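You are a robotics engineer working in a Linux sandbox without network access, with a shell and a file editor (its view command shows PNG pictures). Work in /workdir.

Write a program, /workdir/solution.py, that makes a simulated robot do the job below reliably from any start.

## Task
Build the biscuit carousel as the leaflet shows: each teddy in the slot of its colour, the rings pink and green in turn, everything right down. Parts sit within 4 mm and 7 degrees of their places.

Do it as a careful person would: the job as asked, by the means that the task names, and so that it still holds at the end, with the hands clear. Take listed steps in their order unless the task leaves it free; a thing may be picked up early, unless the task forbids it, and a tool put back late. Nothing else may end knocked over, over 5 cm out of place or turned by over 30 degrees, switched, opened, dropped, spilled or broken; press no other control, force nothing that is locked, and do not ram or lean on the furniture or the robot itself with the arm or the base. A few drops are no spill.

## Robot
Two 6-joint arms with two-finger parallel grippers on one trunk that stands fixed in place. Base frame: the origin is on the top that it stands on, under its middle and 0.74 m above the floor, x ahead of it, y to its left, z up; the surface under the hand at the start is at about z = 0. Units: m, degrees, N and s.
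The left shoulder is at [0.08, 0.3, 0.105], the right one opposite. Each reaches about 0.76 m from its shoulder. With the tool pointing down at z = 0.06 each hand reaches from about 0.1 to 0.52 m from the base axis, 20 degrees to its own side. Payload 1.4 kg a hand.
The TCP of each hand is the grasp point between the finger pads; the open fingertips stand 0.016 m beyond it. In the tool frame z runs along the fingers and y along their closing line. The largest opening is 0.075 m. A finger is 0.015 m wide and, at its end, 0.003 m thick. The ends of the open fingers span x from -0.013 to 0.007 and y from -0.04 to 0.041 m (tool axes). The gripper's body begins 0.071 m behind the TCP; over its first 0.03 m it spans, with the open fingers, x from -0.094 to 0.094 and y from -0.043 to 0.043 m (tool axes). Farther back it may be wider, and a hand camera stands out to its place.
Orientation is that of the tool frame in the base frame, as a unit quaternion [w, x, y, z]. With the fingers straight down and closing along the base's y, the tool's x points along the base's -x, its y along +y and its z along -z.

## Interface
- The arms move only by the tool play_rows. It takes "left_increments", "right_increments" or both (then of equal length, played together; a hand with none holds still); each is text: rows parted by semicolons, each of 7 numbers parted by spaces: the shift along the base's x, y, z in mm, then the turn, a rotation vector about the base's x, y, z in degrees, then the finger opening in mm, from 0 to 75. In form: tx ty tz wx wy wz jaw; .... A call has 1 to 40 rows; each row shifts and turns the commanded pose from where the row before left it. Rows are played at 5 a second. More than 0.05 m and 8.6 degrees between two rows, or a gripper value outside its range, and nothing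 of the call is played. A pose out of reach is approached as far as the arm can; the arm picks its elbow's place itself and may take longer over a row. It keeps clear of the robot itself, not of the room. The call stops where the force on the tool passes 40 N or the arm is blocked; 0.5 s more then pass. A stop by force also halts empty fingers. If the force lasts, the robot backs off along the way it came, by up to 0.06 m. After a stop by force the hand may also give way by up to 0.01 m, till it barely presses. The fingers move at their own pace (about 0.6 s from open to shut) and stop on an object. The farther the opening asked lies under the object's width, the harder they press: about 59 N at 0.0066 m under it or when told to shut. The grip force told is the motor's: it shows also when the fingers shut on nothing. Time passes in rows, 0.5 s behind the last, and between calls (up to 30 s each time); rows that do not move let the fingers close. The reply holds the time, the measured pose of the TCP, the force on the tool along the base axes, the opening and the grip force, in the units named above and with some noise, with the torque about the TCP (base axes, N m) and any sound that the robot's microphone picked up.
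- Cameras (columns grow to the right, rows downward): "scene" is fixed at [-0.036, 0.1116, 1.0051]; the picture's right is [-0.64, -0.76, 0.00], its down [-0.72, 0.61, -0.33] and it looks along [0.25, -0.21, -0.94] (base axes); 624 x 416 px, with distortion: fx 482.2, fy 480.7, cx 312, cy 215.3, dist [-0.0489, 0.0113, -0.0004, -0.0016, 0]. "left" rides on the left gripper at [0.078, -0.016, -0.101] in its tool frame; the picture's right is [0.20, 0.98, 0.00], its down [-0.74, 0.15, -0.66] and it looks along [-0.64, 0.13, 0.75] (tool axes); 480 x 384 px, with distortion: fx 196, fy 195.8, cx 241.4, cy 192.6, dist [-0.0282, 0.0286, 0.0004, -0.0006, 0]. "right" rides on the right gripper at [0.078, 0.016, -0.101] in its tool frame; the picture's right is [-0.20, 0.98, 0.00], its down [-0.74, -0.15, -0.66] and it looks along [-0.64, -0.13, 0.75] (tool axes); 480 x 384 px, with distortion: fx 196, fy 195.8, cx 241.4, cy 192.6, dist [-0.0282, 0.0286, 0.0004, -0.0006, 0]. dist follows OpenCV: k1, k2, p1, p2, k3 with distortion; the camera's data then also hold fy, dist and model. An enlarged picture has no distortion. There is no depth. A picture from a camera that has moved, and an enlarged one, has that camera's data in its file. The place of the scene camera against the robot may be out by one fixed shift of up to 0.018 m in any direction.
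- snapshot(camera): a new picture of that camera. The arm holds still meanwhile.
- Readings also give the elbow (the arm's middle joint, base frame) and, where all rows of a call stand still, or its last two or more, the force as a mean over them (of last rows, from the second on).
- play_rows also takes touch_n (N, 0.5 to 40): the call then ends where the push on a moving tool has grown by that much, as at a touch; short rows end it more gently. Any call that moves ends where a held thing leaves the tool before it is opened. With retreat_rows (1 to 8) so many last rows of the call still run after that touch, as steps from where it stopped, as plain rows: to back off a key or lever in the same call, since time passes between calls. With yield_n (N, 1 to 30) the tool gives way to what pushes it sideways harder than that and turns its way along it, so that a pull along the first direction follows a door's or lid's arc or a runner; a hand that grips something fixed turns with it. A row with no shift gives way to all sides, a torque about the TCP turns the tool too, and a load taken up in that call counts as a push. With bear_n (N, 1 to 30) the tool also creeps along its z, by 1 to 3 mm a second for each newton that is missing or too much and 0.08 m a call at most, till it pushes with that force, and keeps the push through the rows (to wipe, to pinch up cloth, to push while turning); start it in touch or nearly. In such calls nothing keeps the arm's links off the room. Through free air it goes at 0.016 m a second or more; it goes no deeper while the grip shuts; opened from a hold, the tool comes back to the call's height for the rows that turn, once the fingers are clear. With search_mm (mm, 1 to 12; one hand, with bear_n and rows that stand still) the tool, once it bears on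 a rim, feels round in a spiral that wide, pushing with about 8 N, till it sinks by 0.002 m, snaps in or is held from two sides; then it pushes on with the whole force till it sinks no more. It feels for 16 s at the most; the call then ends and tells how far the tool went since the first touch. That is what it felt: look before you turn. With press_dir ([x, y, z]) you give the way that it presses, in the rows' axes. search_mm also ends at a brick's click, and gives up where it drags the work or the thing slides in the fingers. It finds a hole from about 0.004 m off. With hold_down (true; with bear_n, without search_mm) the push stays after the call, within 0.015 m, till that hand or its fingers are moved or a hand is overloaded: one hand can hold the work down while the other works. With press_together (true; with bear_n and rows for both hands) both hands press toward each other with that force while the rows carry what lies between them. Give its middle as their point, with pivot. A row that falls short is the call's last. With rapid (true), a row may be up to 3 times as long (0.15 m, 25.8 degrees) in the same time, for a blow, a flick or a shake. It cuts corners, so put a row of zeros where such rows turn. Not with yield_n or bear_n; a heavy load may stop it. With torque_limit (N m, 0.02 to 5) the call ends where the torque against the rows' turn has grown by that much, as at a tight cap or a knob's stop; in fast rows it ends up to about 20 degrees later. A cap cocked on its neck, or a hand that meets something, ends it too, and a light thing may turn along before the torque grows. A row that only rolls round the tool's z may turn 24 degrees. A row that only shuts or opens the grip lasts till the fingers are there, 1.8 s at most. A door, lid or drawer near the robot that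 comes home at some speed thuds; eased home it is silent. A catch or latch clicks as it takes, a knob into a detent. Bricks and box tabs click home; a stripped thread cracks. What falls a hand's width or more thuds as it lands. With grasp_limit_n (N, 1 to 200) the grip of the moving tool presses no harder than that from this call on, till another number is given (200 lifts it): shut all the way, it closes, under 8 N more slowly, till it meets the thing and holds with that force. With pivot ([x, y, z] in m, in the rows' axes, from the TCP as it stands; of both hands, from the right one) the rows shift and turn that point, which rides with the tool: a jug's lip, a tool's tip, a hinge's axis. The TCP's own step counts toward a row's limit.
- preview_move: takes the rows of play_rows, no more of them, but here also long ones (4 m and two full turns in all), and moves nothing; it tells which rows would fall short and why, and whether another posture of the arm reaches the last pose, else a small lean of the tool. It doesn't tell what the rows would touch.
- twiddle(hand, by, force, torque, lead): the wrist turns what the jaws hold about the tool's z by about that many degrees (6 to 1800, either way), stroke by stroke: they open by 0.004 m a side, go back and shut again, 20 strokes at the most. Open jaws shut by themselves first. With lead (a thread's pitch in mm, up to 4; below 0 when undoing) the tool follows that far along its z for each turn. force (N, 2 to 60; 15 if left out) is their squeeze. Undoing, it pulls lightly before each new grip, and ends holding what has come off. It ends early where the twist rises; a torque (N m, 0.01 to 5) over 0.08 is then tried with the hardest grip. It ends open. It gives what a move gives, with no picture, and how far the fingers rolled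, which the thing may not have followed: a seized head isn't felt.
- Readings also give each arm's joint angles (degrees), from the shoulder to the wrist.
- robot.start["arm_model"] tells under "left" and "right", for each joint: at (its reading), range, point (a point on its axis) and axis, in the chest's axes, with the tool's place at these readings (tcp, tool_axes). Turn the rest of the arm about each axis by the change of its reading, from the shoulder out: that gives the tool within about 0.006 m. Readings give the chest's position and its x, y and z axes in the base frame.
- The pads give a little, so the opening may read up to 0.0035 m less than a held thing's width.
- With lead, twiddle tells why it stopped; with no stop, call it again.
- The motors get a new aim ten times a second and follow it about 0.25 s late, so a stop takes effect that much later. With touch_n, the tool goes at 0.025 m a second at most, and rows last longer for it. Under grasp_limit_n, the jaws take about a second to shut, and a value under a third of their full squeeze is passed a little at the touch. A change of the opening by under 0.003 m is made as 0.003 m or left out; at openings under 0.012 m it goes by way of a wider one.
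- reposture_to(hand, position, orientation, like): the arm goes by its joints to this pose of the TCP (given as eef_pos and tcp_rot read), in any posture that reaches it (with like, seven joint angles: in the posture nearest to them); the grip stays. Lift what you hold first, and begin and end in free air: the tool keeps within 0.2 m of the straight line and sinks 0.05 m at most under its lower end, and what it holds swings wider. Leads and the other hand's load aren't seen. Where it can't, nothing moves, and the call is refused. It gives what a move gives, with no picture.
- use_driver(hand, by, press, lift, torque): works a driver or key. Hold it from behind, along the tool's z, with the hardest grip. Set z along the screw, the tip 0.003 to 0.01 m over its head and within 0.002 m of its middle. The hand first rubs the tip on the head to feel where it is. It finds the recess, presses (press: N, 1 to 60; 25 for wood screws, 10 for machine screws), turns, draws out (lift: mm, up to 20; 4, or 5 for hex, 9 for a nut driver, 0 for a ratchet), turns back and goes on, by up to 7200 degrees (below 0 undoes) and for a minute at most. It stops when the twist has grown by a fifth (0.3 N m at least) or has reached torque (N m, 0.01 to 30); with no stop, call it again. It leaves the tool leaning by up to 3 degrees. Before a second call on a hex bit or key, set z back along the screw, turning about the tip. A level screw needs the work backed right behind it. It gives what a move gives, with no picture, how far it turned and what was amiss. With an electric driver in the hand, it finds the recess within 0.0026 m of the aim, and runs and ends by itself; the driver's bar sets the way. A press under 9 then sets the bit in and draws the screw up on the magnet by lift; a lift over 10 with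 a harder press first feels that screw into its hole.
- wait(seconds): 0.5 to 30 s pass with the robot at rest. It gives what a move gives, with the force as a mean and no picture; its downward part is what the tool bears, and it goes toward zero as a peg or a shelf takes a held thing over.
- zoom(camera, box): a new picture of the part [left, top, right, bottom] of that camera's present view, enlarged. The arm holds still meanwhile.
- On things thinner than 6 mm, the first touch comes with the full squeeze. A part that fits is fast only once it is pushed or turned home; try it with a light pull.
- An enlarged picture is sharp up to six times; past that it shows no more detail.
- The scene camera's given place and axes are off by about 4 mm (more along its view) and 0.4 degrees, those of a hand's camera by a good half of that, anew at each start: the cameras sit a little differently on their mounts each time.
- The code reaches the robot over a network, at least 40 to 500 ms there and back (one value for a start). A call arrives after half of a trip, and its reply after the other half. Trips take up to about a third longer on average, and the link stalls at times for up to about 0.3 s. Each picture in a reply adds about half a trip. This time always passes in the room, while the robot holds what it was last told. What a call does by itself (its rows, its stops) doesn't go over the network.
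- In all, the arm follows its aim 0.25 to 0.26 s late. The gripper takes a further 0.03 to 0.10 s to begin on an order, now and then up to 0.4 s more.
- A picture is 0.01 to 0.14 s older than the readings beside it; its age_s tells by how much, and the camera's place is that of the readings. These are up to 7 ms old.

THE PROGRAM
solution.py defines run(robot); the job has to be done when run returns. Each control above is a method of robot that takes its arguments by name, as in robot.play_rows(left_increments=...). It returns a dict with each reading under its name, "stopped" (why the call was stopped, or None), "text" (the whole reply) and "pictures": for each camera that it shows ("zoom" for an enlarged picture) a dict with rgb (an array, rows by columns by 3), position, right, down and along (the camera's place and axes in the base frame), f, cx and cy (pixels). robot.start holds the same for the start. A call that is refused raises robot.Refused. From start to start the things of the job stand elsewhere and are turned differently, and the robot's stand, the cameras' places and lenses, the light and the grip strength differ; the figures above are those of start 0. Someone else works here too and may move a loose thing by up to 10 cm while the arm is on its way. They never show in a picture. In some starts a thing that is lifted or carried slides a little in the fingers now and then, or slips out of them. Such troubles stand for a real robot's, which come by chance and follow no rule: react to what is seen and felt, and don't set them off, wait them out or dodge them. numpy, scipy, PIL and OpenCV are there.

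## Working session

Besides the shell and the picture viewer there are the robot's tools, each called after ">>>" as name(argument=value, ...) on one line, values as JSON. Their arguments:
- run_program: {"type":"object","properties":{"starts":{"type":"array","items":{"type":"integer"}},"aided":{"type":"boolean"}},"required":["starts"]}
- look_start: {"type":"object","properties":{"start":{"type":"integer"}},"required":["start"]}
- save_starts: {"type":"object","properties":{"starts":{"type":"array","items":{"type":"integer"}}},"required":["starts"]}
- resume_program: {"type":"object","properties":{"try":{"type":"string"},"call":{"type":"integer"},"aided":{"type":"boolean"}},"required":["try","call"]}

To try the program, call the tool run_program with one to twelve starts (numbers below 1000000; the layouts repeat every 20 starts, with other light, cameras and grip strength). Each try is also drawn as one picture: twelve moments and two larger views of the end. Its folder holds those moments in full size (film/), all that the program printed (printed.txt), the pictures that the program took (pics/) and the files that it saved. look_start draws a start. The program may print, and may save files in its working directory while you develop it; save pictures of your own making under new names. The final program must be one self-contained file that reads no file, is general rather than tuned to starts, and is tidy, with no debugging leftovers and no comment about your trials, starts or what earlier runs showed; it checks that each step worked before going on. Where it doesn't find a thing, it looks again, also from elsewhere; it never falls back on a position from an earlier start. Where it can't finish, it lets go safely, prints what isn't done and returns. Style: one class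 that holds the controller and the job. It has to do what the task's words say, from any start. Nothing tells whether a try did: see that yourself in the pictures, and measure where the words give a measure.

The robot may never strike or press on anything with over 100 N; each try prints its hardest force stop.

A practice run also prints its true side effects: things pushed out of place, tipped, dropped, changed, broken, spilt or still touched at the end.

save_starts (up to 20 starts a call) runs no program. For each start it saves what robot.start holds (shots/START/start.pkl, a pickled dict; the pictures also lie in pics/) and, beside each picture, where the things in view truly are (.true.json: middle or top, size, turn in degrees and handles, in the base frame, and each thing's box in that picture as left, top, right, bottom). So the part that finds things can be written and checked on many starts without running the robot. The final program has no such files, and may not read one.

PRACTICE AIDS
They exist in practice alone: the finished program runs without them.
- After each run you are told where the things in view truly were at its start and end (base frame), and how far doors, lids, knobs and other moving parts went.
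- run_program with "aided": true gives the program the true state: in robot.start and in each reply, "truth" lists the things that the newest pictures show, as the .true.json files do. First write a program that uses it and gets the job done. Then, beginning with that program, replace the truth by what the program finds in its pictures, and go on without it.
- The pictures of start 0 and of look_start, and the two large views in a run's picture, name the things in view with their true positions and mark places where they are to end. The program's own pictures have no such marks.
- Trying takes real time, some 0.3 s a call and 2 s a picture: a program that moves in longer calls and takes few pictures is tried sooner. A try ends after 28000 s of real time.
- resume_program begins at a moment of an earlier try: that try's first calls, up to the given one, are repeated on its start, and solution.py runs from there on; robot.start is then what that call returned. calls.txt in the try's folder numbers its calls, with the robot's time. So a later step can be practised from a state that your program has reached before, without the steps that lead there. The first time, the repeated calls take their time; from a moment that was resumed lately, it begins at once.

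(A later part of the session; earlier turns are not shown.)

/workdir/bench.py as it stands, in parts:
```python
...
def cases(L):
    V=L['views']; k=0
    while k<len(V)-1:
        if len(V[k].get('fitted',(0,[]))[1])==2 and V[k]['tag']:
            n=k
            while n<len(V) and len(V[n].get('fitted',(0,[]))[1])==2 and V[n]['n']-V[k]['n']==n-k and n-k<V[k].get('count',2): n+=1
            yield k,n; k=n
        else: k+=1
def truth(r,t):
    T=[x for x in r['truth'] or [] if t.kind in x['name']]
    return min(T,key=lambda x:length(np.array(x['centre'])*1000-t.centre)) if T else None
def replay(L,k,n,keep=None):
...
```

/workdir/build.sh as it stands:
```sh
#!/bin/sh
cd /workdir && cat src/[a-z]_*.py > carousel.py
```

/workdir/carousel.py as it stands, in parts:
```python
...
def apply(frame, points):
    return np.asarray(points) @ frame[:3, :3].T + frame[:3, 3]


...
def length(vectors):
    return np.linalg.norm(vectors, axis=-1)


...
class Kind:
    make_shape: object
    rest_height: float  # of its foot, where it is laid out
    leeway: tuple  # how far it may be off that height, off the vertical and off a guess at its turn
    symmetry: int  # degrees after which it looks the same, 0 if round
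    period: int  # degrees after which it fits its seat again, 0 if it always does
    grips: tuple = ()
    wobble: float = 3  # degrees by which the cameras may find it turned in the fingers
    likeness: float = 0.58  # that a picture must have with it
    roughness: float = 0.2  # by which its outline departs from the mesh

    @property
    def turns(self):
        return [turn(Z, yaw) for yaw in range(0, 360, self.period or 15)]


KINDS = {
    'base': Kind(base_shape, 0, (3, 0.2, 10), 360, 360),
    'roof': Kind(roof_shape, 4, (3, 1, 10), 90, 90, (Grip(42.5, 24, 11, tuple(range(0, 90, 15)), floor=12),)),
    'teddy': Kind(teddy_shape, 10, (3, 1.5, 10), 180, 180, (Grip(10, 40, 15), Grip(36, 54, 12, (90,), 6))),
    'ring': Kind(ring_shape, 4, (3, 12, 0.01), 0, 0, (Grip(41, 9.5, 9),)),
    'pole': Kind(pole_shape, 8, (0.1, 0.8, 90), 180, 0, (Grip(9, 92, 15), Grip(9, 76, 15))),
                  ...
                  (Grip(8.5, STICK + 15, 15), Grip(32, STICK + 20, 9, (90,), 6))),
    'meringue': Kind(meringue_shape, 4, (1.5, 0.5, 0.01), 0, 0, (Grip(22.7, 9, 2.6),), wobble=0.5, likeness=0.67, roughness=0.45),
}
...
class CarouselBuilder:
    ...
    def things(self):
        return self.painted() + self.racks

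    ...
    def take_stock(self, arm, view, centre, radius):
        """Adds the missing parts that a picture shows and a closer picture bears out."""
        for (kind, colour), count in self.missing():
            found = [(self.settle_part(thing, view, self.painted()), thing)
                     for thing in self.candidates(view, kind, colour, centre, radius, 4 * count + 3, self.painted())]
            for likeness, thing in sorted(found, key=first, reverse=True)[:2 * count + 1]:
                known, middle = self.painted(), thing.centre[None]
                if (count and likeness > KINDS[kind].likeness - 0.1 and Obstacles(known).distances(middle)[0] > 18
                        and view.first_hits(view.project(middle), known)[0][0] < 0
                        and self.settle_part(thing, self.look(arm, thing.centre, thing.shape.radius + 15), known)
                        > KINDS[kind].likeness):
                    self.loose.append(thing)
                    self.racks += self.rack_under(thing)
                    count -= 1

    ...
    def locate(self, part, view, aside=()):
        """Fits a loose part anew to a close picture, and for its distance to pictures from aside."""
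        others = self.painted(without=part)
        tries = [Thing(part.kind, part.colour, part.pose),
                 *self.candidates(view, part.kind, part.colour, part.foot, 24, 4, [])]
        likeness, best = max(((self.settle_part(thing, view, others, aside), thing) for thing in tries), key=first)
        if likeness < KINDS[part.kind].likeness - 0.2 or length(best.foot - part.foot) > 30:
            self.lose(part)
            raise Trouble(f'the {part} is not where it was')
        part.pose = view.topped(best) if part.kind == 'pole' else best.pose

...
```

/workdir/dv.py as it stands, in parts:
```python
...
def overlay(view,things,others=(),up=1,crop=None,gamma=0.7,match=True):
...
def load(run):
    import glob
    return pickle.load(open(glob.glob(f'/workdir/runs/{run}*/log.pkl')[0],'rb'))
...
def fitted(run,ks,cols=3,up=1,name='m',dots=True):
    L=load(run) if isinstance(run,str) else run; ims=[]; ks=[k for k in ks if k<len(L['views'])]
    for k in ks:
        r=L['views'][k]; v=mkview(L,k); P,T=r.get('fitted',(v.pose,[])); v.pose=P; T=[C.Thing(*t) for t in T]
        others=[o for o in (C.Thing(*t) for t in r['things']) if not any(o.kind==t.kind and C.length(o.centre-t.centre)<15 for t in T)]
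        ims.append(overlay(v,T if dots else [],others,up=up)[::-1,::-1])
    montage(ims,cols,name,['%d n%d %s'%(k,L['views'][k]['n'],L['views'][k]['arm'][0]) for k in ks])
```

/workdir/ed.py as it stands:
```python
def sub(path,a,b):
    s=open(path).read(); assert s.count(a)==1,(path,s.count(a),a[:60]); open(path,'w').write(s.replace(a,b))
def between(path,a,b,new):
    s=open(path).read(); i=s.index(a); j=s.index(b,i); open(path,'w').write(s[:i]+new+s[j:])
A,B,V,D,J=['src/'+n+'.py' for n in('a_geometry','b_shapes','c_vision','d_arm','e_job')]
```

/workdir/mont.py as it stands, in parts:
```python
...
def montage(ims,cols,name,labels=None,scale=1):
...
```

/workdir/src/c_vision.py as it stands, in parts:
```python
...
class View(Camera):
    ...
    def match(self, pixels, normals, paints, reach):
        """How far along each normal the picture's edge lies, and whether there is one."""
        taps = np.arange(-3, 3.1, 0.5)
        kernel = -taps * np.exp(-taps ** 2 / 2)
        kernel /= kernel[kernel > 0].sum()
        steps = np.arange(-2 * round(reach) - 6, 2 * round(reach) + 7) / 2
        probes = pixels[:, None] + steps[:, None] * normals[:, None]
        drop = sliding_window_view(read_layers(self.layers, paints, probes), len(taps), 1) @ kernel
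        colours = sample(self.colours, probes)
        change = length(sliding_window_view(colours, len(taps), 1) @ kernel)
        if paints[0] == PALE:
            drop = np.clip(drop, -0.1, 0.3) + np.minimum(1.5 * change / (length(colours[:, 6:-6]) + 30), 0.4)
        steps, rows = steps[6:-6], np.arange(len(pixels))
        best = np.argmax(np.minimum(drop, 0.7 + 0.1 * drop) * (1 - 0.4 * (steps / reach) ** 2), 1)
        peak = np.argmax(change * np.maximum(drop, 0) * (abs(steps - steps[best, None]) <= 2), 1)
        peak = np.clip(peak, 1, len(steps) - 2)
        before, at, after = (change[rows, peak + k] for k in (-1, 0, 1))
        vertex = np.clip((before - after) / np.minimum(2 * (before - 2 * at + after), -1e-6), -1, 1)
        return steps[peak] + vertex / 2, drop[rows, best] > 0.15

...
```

View /workdir/v/m.png

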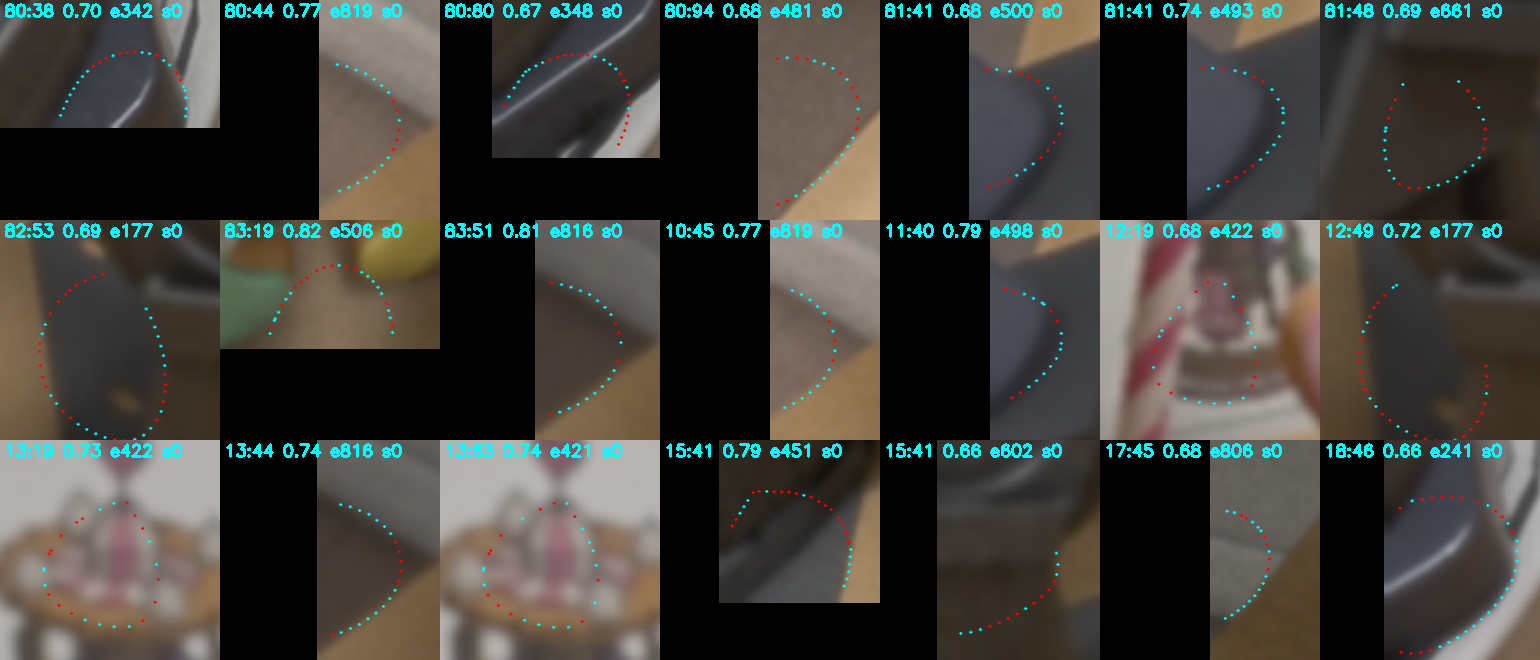

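```bash
cd /workdir; export OMP_NUM_THREADS=1 OPENBLAS_NUM_THREADS=1; python3 - <<'E'
from ed import *
sub(B,"    likeness: float = 0.58  # that a picture must have with it\n","    likeness: tuple = (0.58, 0.38)  # that a picture must have with it: to be found, and to be known again\n")
sub(B,"likeness=0.67,","likeness=(0.72, 0.6),")
sub(J,"likeness > KINDS[kind].likeness - 0.1 and","likeness > KINDS[kind].likeness[0] - 0.1 and")
sub(J,"> KINDS[kind].likeness):","> KINDS[kind].likeness[0]):")
sub(J,"KINDS[part.kind].likeness - 0.2","KINDS[part.kind].likeness[1]")
E
./build.sh; cat bench.py; grep -n "meringue" runs/031_start8/dev.txt | grep -v stock | head -40 | cut -c1-260
```

```text
"""replays logged sight() calls"""
import sys,numpy as np,dv,carousel as C
from carousel import *
def builder(L,k):
    r=L['views'][k]; d=CarouselBuilder(type('R',(),dict(start=L['start']))); T=[Thing(*t) for t in r['things']]
    d.base=T[0]; d.loose=T[1:]; d.racks=[fixture(p,tuple(b)) for p,b in r['racks']]; d.surveyed=True
    for a,(tool,w) in zip(d.arms,r['tools']):
        e=next((v['errors'] for v in L['views'][k:k+4] if v['arm']==a.name),None)
        if e is not None: a.errors=e
        a.joints,a.width=a.joints_for(tool),w
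    return d
def cases(L):
    V=L['views']; k=0
    while k<len(V)-1:
        if len(V[k].get('fitted',(0,[]))[1])==2 and V[k]['tag']:
            n=k
            while n<len(V) and len(V[n].get('fitted',(0,[]))[1])==2 and V[n]['n']-V[k]['n']==n-k and n-k<V[k].get('count',2): n+=1
            yield k,n; k=n
        else: k+=1
def truth(r,t):
    T=[x for x in r['truth'] or [] if t.kind in x['name']]
    return min(T,key=lambda x:length(np.array(x['centre'])*1000-t.centre)) if T else None
def replay(L,k,n,keep=None):
    r=L['views'][k]; d=builder(L,k); arm=d.arms[r['arm']=='right']; (pk,pc,pp),(ak,_,ap)=r['fitted'][1]
    last=[e for e in L['log'][:r['n']-(L['views'][0]['n']-1 if False else 0)] if e['name']=='play_rows']
    held=r.get('held',None)
    if held is None: held=last[-1]['r'][arm.name+'_grasp_force']>1
    if 'was' in r and not held: d.loose.append(Thing(pk,pc,r['was']))
    part=min((t for t in d.loose if (t.kind,t.colour)==(pk,pc)),key=lambda t:length(t.foot-r.get('was',pp)[:3,3]))
    seat=min((s for s in d.seats if s.takes(part)),key=lambda s:length((apply(d.base.pose,s.pose[:3,3])-pp[:3,3])*(1,1,0.01)))
    if seat.on: seat.on.part=next(t for t in d.loose if t.kind=='roof')
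    if held: arm.load,arm.load_pose=part,inverse(arm.tool)@part.pose
    else: d.loose.remove(part)
    todo=[(L['views'][i],dv.mkview(L,i)) for i in range(k,n)]; used=[]
    def look(a,c,rad):
        q,v=min((x for x in todo if x[0]['arm']==a.name),key=lambda x:abs(x[0]['radius']-rad)); used.append(v); return v
    d.look=look; was=part.pose
    try: frame,share=d.sight(seat,part,arm)
    except Trouble as e: return k,str(part),held,str(e)
    if keep is not None: keep.update(d=d,views=used,part=part,frame=frame,arm=arm,seat=seat)
    tp,tb=truth(r,part),truth(r,d.base); F=arm.tool@PAD
    err=tp and tb and (part.centre-apply(frame,d.base.shape.centre)-(np.array(tp['centre'])-tb['centre'])*1000).round(1)
    return k,str(part),'H' if held else '-','%.2f'%share,'err',err,'tilt %.1f'%angle(part.pose[:3,2],frame[:3,2]),tp and tp['tilt'],'moved',dv.show(inverse(F)@part.pose@inverse(was)@F)
if __name__=='__main__':
    for run in sys.argv[1:]:
        L=dv.load(run); print(run)
        for k,n in cases(L): print(*replay(L,k,n))
371:[674 t1074] PLAN pale meringue left cost 14 tilt 35 width 22 short 0 posts 1
372:[680 t1092]  locate v235 meringue like 0.86 [ 217.1 -158.4   15.5] moved [-8.3  1.9 -1.6 -0.1  0.1  0. ] TRUE [ 223. -159.   17.] yaw -90.0 tilt 0
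373:[682 t1094]  locate v236 meringue like 0.82 [ 220.8 -155.3   16.4] moved [ 3.8  3.2  0.9 -0.  -0.1  0. ] TRUE [ 223. -159.   17.] yaw -90.0 tilt 0
374:[685 t1098]  locate v237 meringue like 0.59 [ 221.4 -157.3   10.8] moved [ 0.6 -1.9 -5.5  0.3  0.1 -0. ] TRUE [ 223. -159.   17.] yaw -90.0 tilt 0
376:[697 t1117]  sight v238 meringue 0.29/126 0.92/250; part [ 2.5  1.5  3.5  0.1 -0.  -0.2] base [-2.6  1.3 -2.3  0.2  0.5  1. ] TRUE [392.   2. 157.] yaw -61.0 tilt 0
379:[700 t1119]  sight v240 meringue 0.34/113 0.92/256; 0.32/128 0.90/257; part [-1.   0.1 -2.3  0.1 -0.1 -0. ] base [-3.5  0.7 -3.   0.3  0.7  0.8] TRUE [391.   1. 151.] yaw -59.0 tilt 1
388:[709 t1128]  sight v242 meringue 0.70/23 0.92/265; 0.10/15 0.91/256; part [-2.1 -1.  -0.2  0.1  0.1  0. ] base [-3.2  1.1 -3.   0.3  0.6 -0.4] TRUE [389.   0. 128.] yaw -60.0 tilt 1
391:[713 t1131]  sight v244 meringue 0.60/135 0.92/254; part [-4.8 -2.6 -2.4 -0.1 -0.  -0. ] base [ 0.   0.  -2.9  0.3  0.7 -0. ] TRUE [387.  -1. 129.] yaw -60.0 tilt 0
416:Trying again: no arm can bring a pale meringue to its seat.
425:[804 t1262] PLAN pale meringue left cost 15 tilt 24 width 22 short 0 posts 1
426:[808 t1277]  locate v302 meringue like 0.72 [ 221.5 -107.3   16.5] moved [-6.   2.5  0.6  0.  -0.2  0. ] TRUE [ 223. -109.   17.] yaw -90.0 tilt 0
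427:[810 t1280]  locate v303 meringue like 0.72 [ 220.5 -106.    18.4] moved [-1.   1.3  2.   0.1 -0.2  0. ] TRUE [ 223. -109.   17.] yaw -90.0 tilt 0
428:[813 t1283]  locate v304 meringue like 0.51 [ 221.2 -106.6   15.9] moved [ 0.6 -0.6 -2.5 -0.2  0.4 -0. ] TRUE [ 223. -109.   17.] yaw -90.0 tilt 0
430:[835 t1321]  sight v305 meringue 0.59/82 0.88/279; part [-2.9  3.5  4.   0.  -0.1 -0. ] base [ 0.6 -2.4 -1.7 -0.1  0.4  0. ] TRUE [395.  83. 155.] yaw -4.0 tilt 0
433:[838 t1323]  sight v307 meringue 0.61/90 0.93/297; part [ 0.6  0.1  0.1  0.  -0.1 -0. ] base [ 0.8 -1.6 -1.6 -0.   0.4  0.1] TRUE [390.  78. 143.] yaw -4.0 tilt 1
439:[844 t1328]  sight v309 meringue 0.63/92 0.91/279; part [ 0.1  0.5  0.4  0.1 -0.1  0. ] base [ 0.6 -1.8 -1.6 -0.   0.5 -2.2] TRUE [392.  79. 134.] yaw -4.0 tilt 1
441:[848 t1332]  sight v311 meringue 0.39/132 0.89/296; part [ 2.4  2.   4.5 -0.  -0.4  0. ] base [ 1.6 -1.5 -1.7 -0.1  0.4 -2.1] TRUE [391.  88. 132.] yaw -1.0 tilt 31
466:Trying again: no arm can bring a pale meringue to its seat.
490:Trying again: no arm can bring a pale meringue to its seat.
514:Trying again: no arm can bring a pale meringue to its seat.
538:Trying again: no arm can bring a pale meringue to its seat.
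561:[1203 t1864] PLAN pale meringue right cost 15 tilt 24 width 22 short 0 posts 3
562:[1208 t1876]  locate v531 meringue like 0.57 [ 223.4 -211.1   19.1] moved [ 0.8 -1.6  2.8  0.  -0.  -0. ] TRUE [ 223. -209.   17.] yaw -90.0 tilt 0
563:[1210 t1879]  locate v532 meringue like 0.64 [ 222.2 -209.4   20.6] moved [-1.1  1.8  1.4  0.1 -0.3 -0. ] TRUE [ 223. -209.   17.] yaw -90.0 tilt 0
564:[1213 t1882]  locate v533 meringue like 0.74 [ 222.  -208.6   20.7] moved [-0.1  0.7  0.1 -0.1 -0.3  0. ] TRUE [ 223. -209.   17.] yaw -90.0 tilt 0
566:[1222 t1896]  sight v534 meringue 0.45/123 0.86/327; part [-1.5 -3.2  2.5 -0.  -0.  -0. ] base [ 1.7 -2.5 -1.5 -0.1  0.1 -2.4] TRUE [306.   7. 153.] yaw -3.0 tilt 1
569:[1225 t1898]  sight v536 meringue 0.46/133 0.87/305; part [-0.8  1.1  2.3  0.   0.  -0. ] base [ 1.9 -2.5 -1.7 -0.3  0.3 -2.5] TRUE [300.   8. 144.] yaw -5.0 tilt 1
575:[1231 t1904]  sight v538 meringue 0.44/124 0.85/299; part [ 0.4 -0.7 -1.8 -0.  -0.2 -0. ] base [ 1.6 -2.7 -1.9 -0.5  0.  -2. ] TRUE [301.   3. 128.] yaw -5.0 tilt 1
577:[1235 t1907]  sight v540 meringue 0.64/177 0.87/368; part [-0.8 -0.9 -0.2 -0.  -0.1 -0. ] base [ 1.8 -2.6 -1.5 -0.3  0.1 -2.1] TRUE [301.   4. 129.] yaw -5.0 tilt 0
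602:Trying again: no arm can bring a pale meringue to its seat.
626:Trying again: no arm can bring a pale meringue to its seat.
650:Trying again: no arm can bring a pale meringue to its seat.
674:Trying again: no arm can bring a pale meringue to its seat.
698:Trying again: no arm can bring a pale meringue to its seat.
722:Trying again: no arm can bring a pale meringue to its seat.
739:carousel.Trouble: the pale meringue could not be placed
```

```bash
cd /workdir; export OMP_NUM_THREADS=1 OPENBLAS_NUM_THREADS=1; cat > mb4.py <<'E'
import sys, bench, dv, numpy as np, carousel as C
from carousel import *
from mont import montage
ims=[];lab=[]
for run in sys.argv[1:]:
    L=dv.load(run)
    for k,n in bench.cases(L):
        if 'meringue' not in L['views'][k]['tag']: continue
        keep={}; r=bench.replay(L,k,n,keep)
        if not keep: print(r); continue
        d=keep['d']; part=keep['part']; roof=keep['seat'].on.part; seen=keep['frame']@keep['seat'].on.pose
        tr=bench.truth(L['views'][k],roof); tp=bench.truth(L['views'][k],part) or bench.truth(L['views'][k+1],part)
        err=tr and tp and (part.centre-apply(seen,roof.shape.centre)-(np.array(tp['centre'])-tr['centre'])*1000).round(1)
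        print(run,r[0],r[2],r[3],'err',err,'moved',r[-1][:3])
        for v in keep['views']:
            ims.append(dv.overlay(v,[part],[t for t in d.things() if t is not part],up=2,crop=(part.centre,95),gamma=0.6)[::-1,::-1]); lab.append(k)
montage(ims,8,'m',lab)
E
python3 mb4.py 031_start8 031_start5
```

```text
031_start8 238 H 0.95 err None moved [-2.7  0.6 -0.5]
031_start8 240 H 0.84 err None moved [-2.3  1.1 -3.3]
031_start8 242 H 1.00 err None moved [-3.8 -1.8 -2.4]
031_start8 244 - 0.98 err None moved [ 2.6 -5.1  1.7]
031_start8 305 H 1.00 err None moved [-2.5  0.1  3.2]
031_start8 307 H 0.95 err None moved [-0.2 -1.3 -1.1]
031_start8 309 H 1.00 err None moved [-0.4 -1.6 -1.4]
031_start8 311 - 0.93 err None moved [-4.4  1.6 -2.3]
031_start8 534 H 0.92 err None moved [-2.9  0.4  3.8]
031_start8 536 H 0.93 err None moved [-1.4  3.4  1.6]
031_start8 538 H 0.92 err None moved [0.2 0.1 1. ]
031_start8 540 - 0.98 err None moved [ 0.7 -0.2  0.1]
031_start5 354 H 0.96 err None moved [-0.8  0.4  2.3]
031_start5 356 H 0.95 err None moved [-1.9  0.3 -2. ]
```

View /workdir/v/m.png

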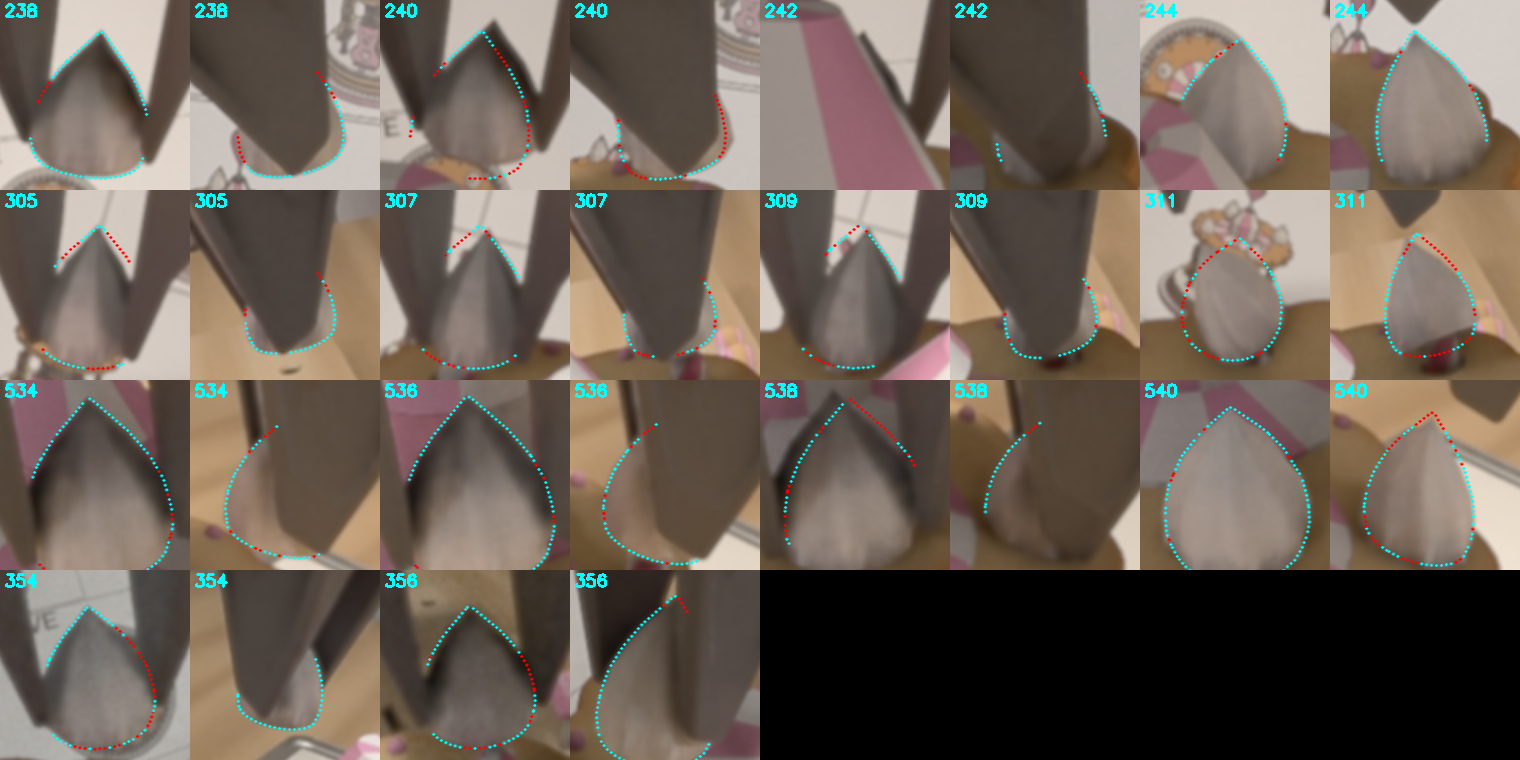

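```bash
cd /workdir; export OMP_NUM_THREADS=1 OPENBLAS_NUM_THREADS=1; python3 - <<'E'
from ed import *
sub(V,"drop = np.clip(drop, -0.1, 0.3) + np.minimum(1.5 * change / (length(colours[:, 6:-6]) + 30), 0.4)","drop = np.clip(drop, -0.05, 0.3) + 1.3 * change / (length(colours[:, 6:-6]) + 30)")
E
./build.sh; (python3 mb1.py carousel check;  python3 mb1.py carousel locate | tail -1) > o1.txt & python3 mb4.py 031_start8 031_start5; wait; cat o1.txt
```

```text
031_start8 238 H 0.96 err None moved [-2.6  0.6 -0.6]
031_start8 240 H 0.93 err None moved [-4.5 -1.  -4.5]
031_start8 242 H 1.00 err None moved [-3.7 -1.7 -2.5]
031_start8 244 - 0.98 err None moved [ 2.6 -5.1  1.7]
031_start8 305 H 1.00 err None moved [-2.4  0.4  3.2]
031_start8 307 H 0.97 err None moved [-0.3 -1.5 -0.8]
031_start8 309 H 0.98 err None moved [-0.4 -1.6 -1.4]
031_start8 311 - 0.95 err None moved [-4.5  1.8 -2.3]
031_start8 534 H 0.91 err None moved [-2.9  0.4  3.8]
031_start8 536 H 0.95 err None moved [-1.4  3.4  1.7]
031_start8 538 H 0.94 err None moved [-1.1  2.3  0.1]
031_start8 540 - 0.99 err None moved [ 0.7 -0.3  0.2]
031_start5 354 H 0.95 err None moved [-0.8  0.4  2.3]
031_start5 356 H 0.95 err None moved [-1.9  0.3 -2. ]
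true 96 [0.65 0.71 0.77 0.83 0.91] err [2.5 4.1] spread [0.1 0.4 6.9] mid 4
false 257 [0.45 0.62 0.64 0.74 0.92]
true 31 [0.76 0.79 0.85 0.9  0.93] err [2.5 6.1] spread [0.1 0.2 5. ] mid 1
```

View /workdir/v/m.png

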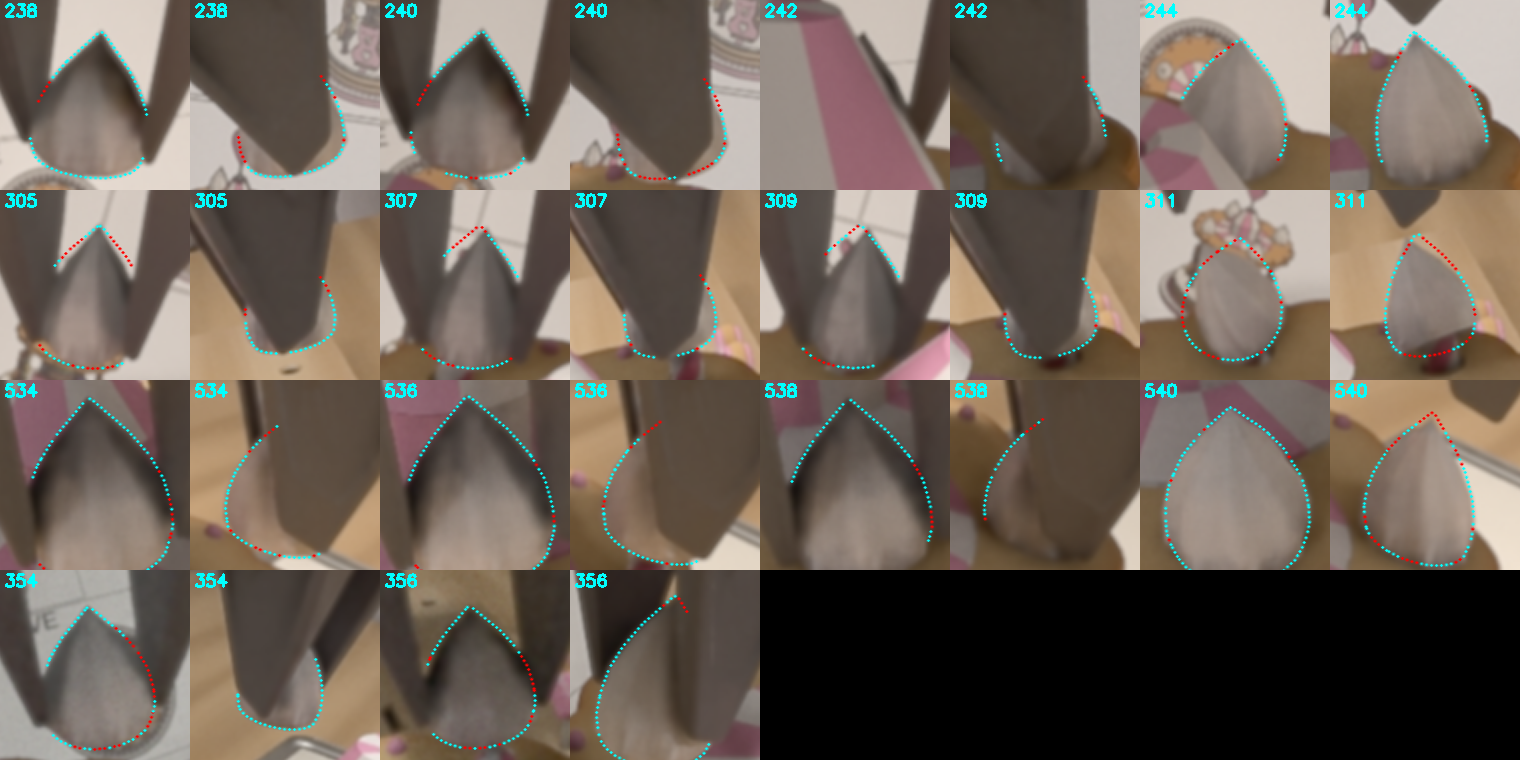

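```bash
cd /workdir; grep -n "PLAN\|Trying\|STOPPED\|MOVEBASE\|INSPECT\|SOUND" runs/031_start7/dev.txt | cut -c1-170 | sed -n '18,60p'
```

```text
187:   STOPPED stopped in row 2 (right hand): the held thing left the tool; the commanded pose is now the measured one
205:[426 t887]  INSPECT [1.4 2.5]
207:[426 t887] PLAN yellow teddy left cost 13 tilt 45 width 10 short 0 posts 3
212:[446 t929] MOVEBASE [ 4.   5.9 -0.4 -0.1 -0.   0.3] TRUE [ 308. -133.   65.] yaw -90.0 tilt 0
226:[460 t944]  INSPECT [0.6 1.5]
228:[460 t944] PLAN pink teddy left cost 12 tilt 45 width 10 short 0 posts 2
247:[493 t998]  INSPECT [1.  1.7]
249:[493 t998] PLAN red pole right cost 7 tilt 35 width 9 short 0 posts 3
253:   STOPPED stopped in row 2 (right hand): the held thing left the tool; the commanded pose is now the measured one
272:[531 t1062]  INSPECT [2.7 1.7]
274:[531 t1062] PLAN red pole left cost 7 tilt 35 width 9 short 0 posts 3
333:Trying again: the red pole does not go in.
335:[613 t1187] PLAN red pole left cost 4 tilt 41 width 7 short 0 posts 3
387:Trying again: the red pole does not go in.
389:[674 t1269] PLAN red pole left cost 4 tilt 50 width 7 short 0 posts 3
429:Trying again: the red pole lies otherwise in the fingers than planned.
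431:[722 t1334] PLAN red pole left cost 4 tilt 60 width 8 short 0 posts 3
443:[737 t1355] MOVEBASE [-4.5 -2.9 -1.4 -0.7 -0.1  1.1] TRUE [ 307. -133.   65.] yaw -88.0 tilt 0
481:Trying again: the red pole does not go in.
483:[780 t1411] PLAN red pole left cost 5 tilt 69 width 8 short 0 posts 3
527:Trying again: the red pole does not go in.
529:[833 t1478] PLAN red pole left cost 5 tilt 74 width 8 short 0 posts 3
575:Trying again: the red pole does not go in.
```

```bash
cd /workdir; export OMP_NUM_THREADS=1 OPENBLAS_NUM_THREADS=1; sed -n '274,312p' runs/031_start7/dev.txt | cut -c1-230; python3 - <<'E'
import dv,re
L=dv.load('031_start7')
ks=[k for k,v in enumerate(L['views']) if 535<v['n']<575]
print(ks); dv.fitted(L,ks[3:11],4)
E
```

```text
[531 t1062] PLAN red pole left cost 7 tilt 35 width 9 short 0 posts 3
[536 t1083]  locate v197 pole like 0.85 [417.9 203.5  66.5] moved [ -4.    3.6  -0.6  -1.5  -1.2 122.4] TRUE [416. 201.  67.] yaw -90.0 tilt 0
[538 t1087]  locate v198 pole like 0.81 [417.5 202.2  67. ] moved [-0.8  1.5  0.5  0.3  0.2 -1.5] TRUE [416. 201.  67.] yaw -90.0 tilt 0
[541 t1091]  locate v199 pole like 0.77 [418.1 201.8  66.5] moved [-0.6  0.  -0.5  0.2 -0.1  1.3] TRUE [416. 201.  67.] yaw -90.0 tilt 0
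[549 t1103]  held width 7.8 force 38.7 steps 6
[553 t1111]  sight v200 pole 0.66/298 0.84/134; part [-3.6 -1.  -7.2 -0.9  0.9  1.1] base [-0.2 -2.8 -0.8  0.1  0.3 -0.1] TRUE [354. -86. 104.] yaw -133.0 tilt 1
[553 t1111]    above [ 1.3  7.  44.5]
     g[ -0.4  -4.6 -17.6] miss [-0.   1.5 -1.6] Fz 0.9 sq 22.5
[556 t1114]  sight v202 pole 0.72/297 0.84/128; part [ 0.8 -0.2  0.   0.  -0.2 -0.2] base [-0.6 -3.  -0.1 -0.1  0.2 -0.2] TRUE [353. -90.  84.] yaw -133.0 tilt 1
[556 t1114]    above [-0.2  1.9 24.2]
     g[-0.2 -1.1 -0.3] miss [ 0.3  0.  -0.2] Fz 0.7 sq 23.5
     T[-0.2 -0.4 -6.8] miss [ 0.4 -0.2  0.3] Fz 1.1 sq 23.1
     T[-0.3 -0.1 -4.8] miss [ 1.   0.4 -0.3] Fz 0.4 sq 23.2
     T[-0.9 -0.2 -4.2] miss [1.1 0.  0.9] Fz -0.3 sq 23.3
     T[-0.9  0.1 -5.4] miss [ 0.8 -0.1  3.9] Fz 1.1 sq 22.9
     T[-0.8 -0.1 -8.9] miss [ 1.8 -1.6  7.5] Fz 5.9 sq 23.5
[564 t1124]  sight v204 pole 0.74/239 0.84/140; part [ 0.4 -0.4 -0.2 -0.3  0.5 -0. ] base [-1.4 -3.4 -2.  -0.   0.3 -0.4] TRUE [353. -91.  67.] yaw -133.0 tilt 1
[564 t1124]    above [0.8 0.2 7.8]
[567 t1127]  sight v206 pole 0.67/295 0.83/133; part [-0.   0.1 -0.6 -0.2  0.3 -0.3] base [-0.4 -2.7 -0.1 -0.1  0.3 -0.1] TRUE [351. -91.  95.] yaw -133.0 tilt 1
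[567 t1127]    above [-1.7 -0.2 35.3]
     g[ 1.8 -0.3 -8.3] miss [-0.7  1.1 -0.4] Fz 0.2 sq 23.3
[570 t1130]  sight v208 pole 0.71/290 0.84/128; part [ 0.4 -0.  -0.1  0.1 -0.1 -0.1] base [-0.5 -2.7 -1.1 -0.1  0.3 -0.3] TRUE [353. -90.  86.] yaw -133.0 tilt 1
[570 t1130]    above [-1.   1.3 27.5]
     g[ 0.  -1.  -3.5] miss [ 1.2 -0.3 -0.5] Fz 1.0 sq 23.9
     g[-1.1  0.3  0.5] miss [ 0.9  0.3 -1.9] Fz -1.0 sq 23.0
     g[-0.7 -0.4  1.9] miss [ 0.3 -0.5 -0.6] Fz -0.3 sq 23.0
     T[-0.2  0.2 -6.4] miss [0.5 0.1 0.2] Fz 0.5 sq 23.4
     T[-0.3  0.1 -4.7] miss [ 0.5  0.1 -1.4] Fz 0.4 sq 23.4
     T[-0.5 -0.  -3.1] miss [ 0.1 -0.4  0.2] Fz 2.7 sq 23.6
     T[-0.1  0.3 -4.7] miss [ 0.6 -0.5  4.2] Fz 4.6 sq 23.6
     T[-0.8  0.7 -9.2] miss [ 2.7 -2.8  8.4] Fz 6.6 sq 23.3
[580 t1142]  sight v210 pole 0.70/253 0.86/133; part [ 0.8 -0.6 -0.6  0.   1.5  0. ] base [-1.2 -3.  -2.3 -0.1  0.1 -0.2] TRUE [354. -92.  67.] yaw -133.0 tilt 1
[580 t1142]    above [0.5 0.3 8.1]
[583 t1146]  sight v212 pole 0.67/297 0.84/128; part [-0.7  0.3 -0.7 -0.3  0.2 -0.1] base [-0.1 -2.3 -0.1 -0.   0.2  0.1] TRUE [353. -91.  95.] yaw -133.0 tilt 1
[583 t1146]    above [ 0.2  0.2 35.3]
     g[-0.2  0.7 -8.4] miss [-0.7  0.4  1.1] Fz 0.3 sq 22.7
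[586 t1149]  sight v214 pole 0.73/295 0.85/125; part [ 0.4  0.2 -0.5  0.1  0.1 -0. ] base [-0.5 -2.4 -0.1 -0.1  0.2  0. ] TRUE [352. -90.  87.] yaw -133.0 tilt 1
[586 t1149]    above [-0.7  1.2 28.2]
     g[ 0.2  0.8 -4.2] miss [ 0.8 -0.1  2.3] Fz 0.3 sq 23.2
[197, 198, 199, 200, 201, 202, 203, 204, 205, 206, 207, 208, 209]
```

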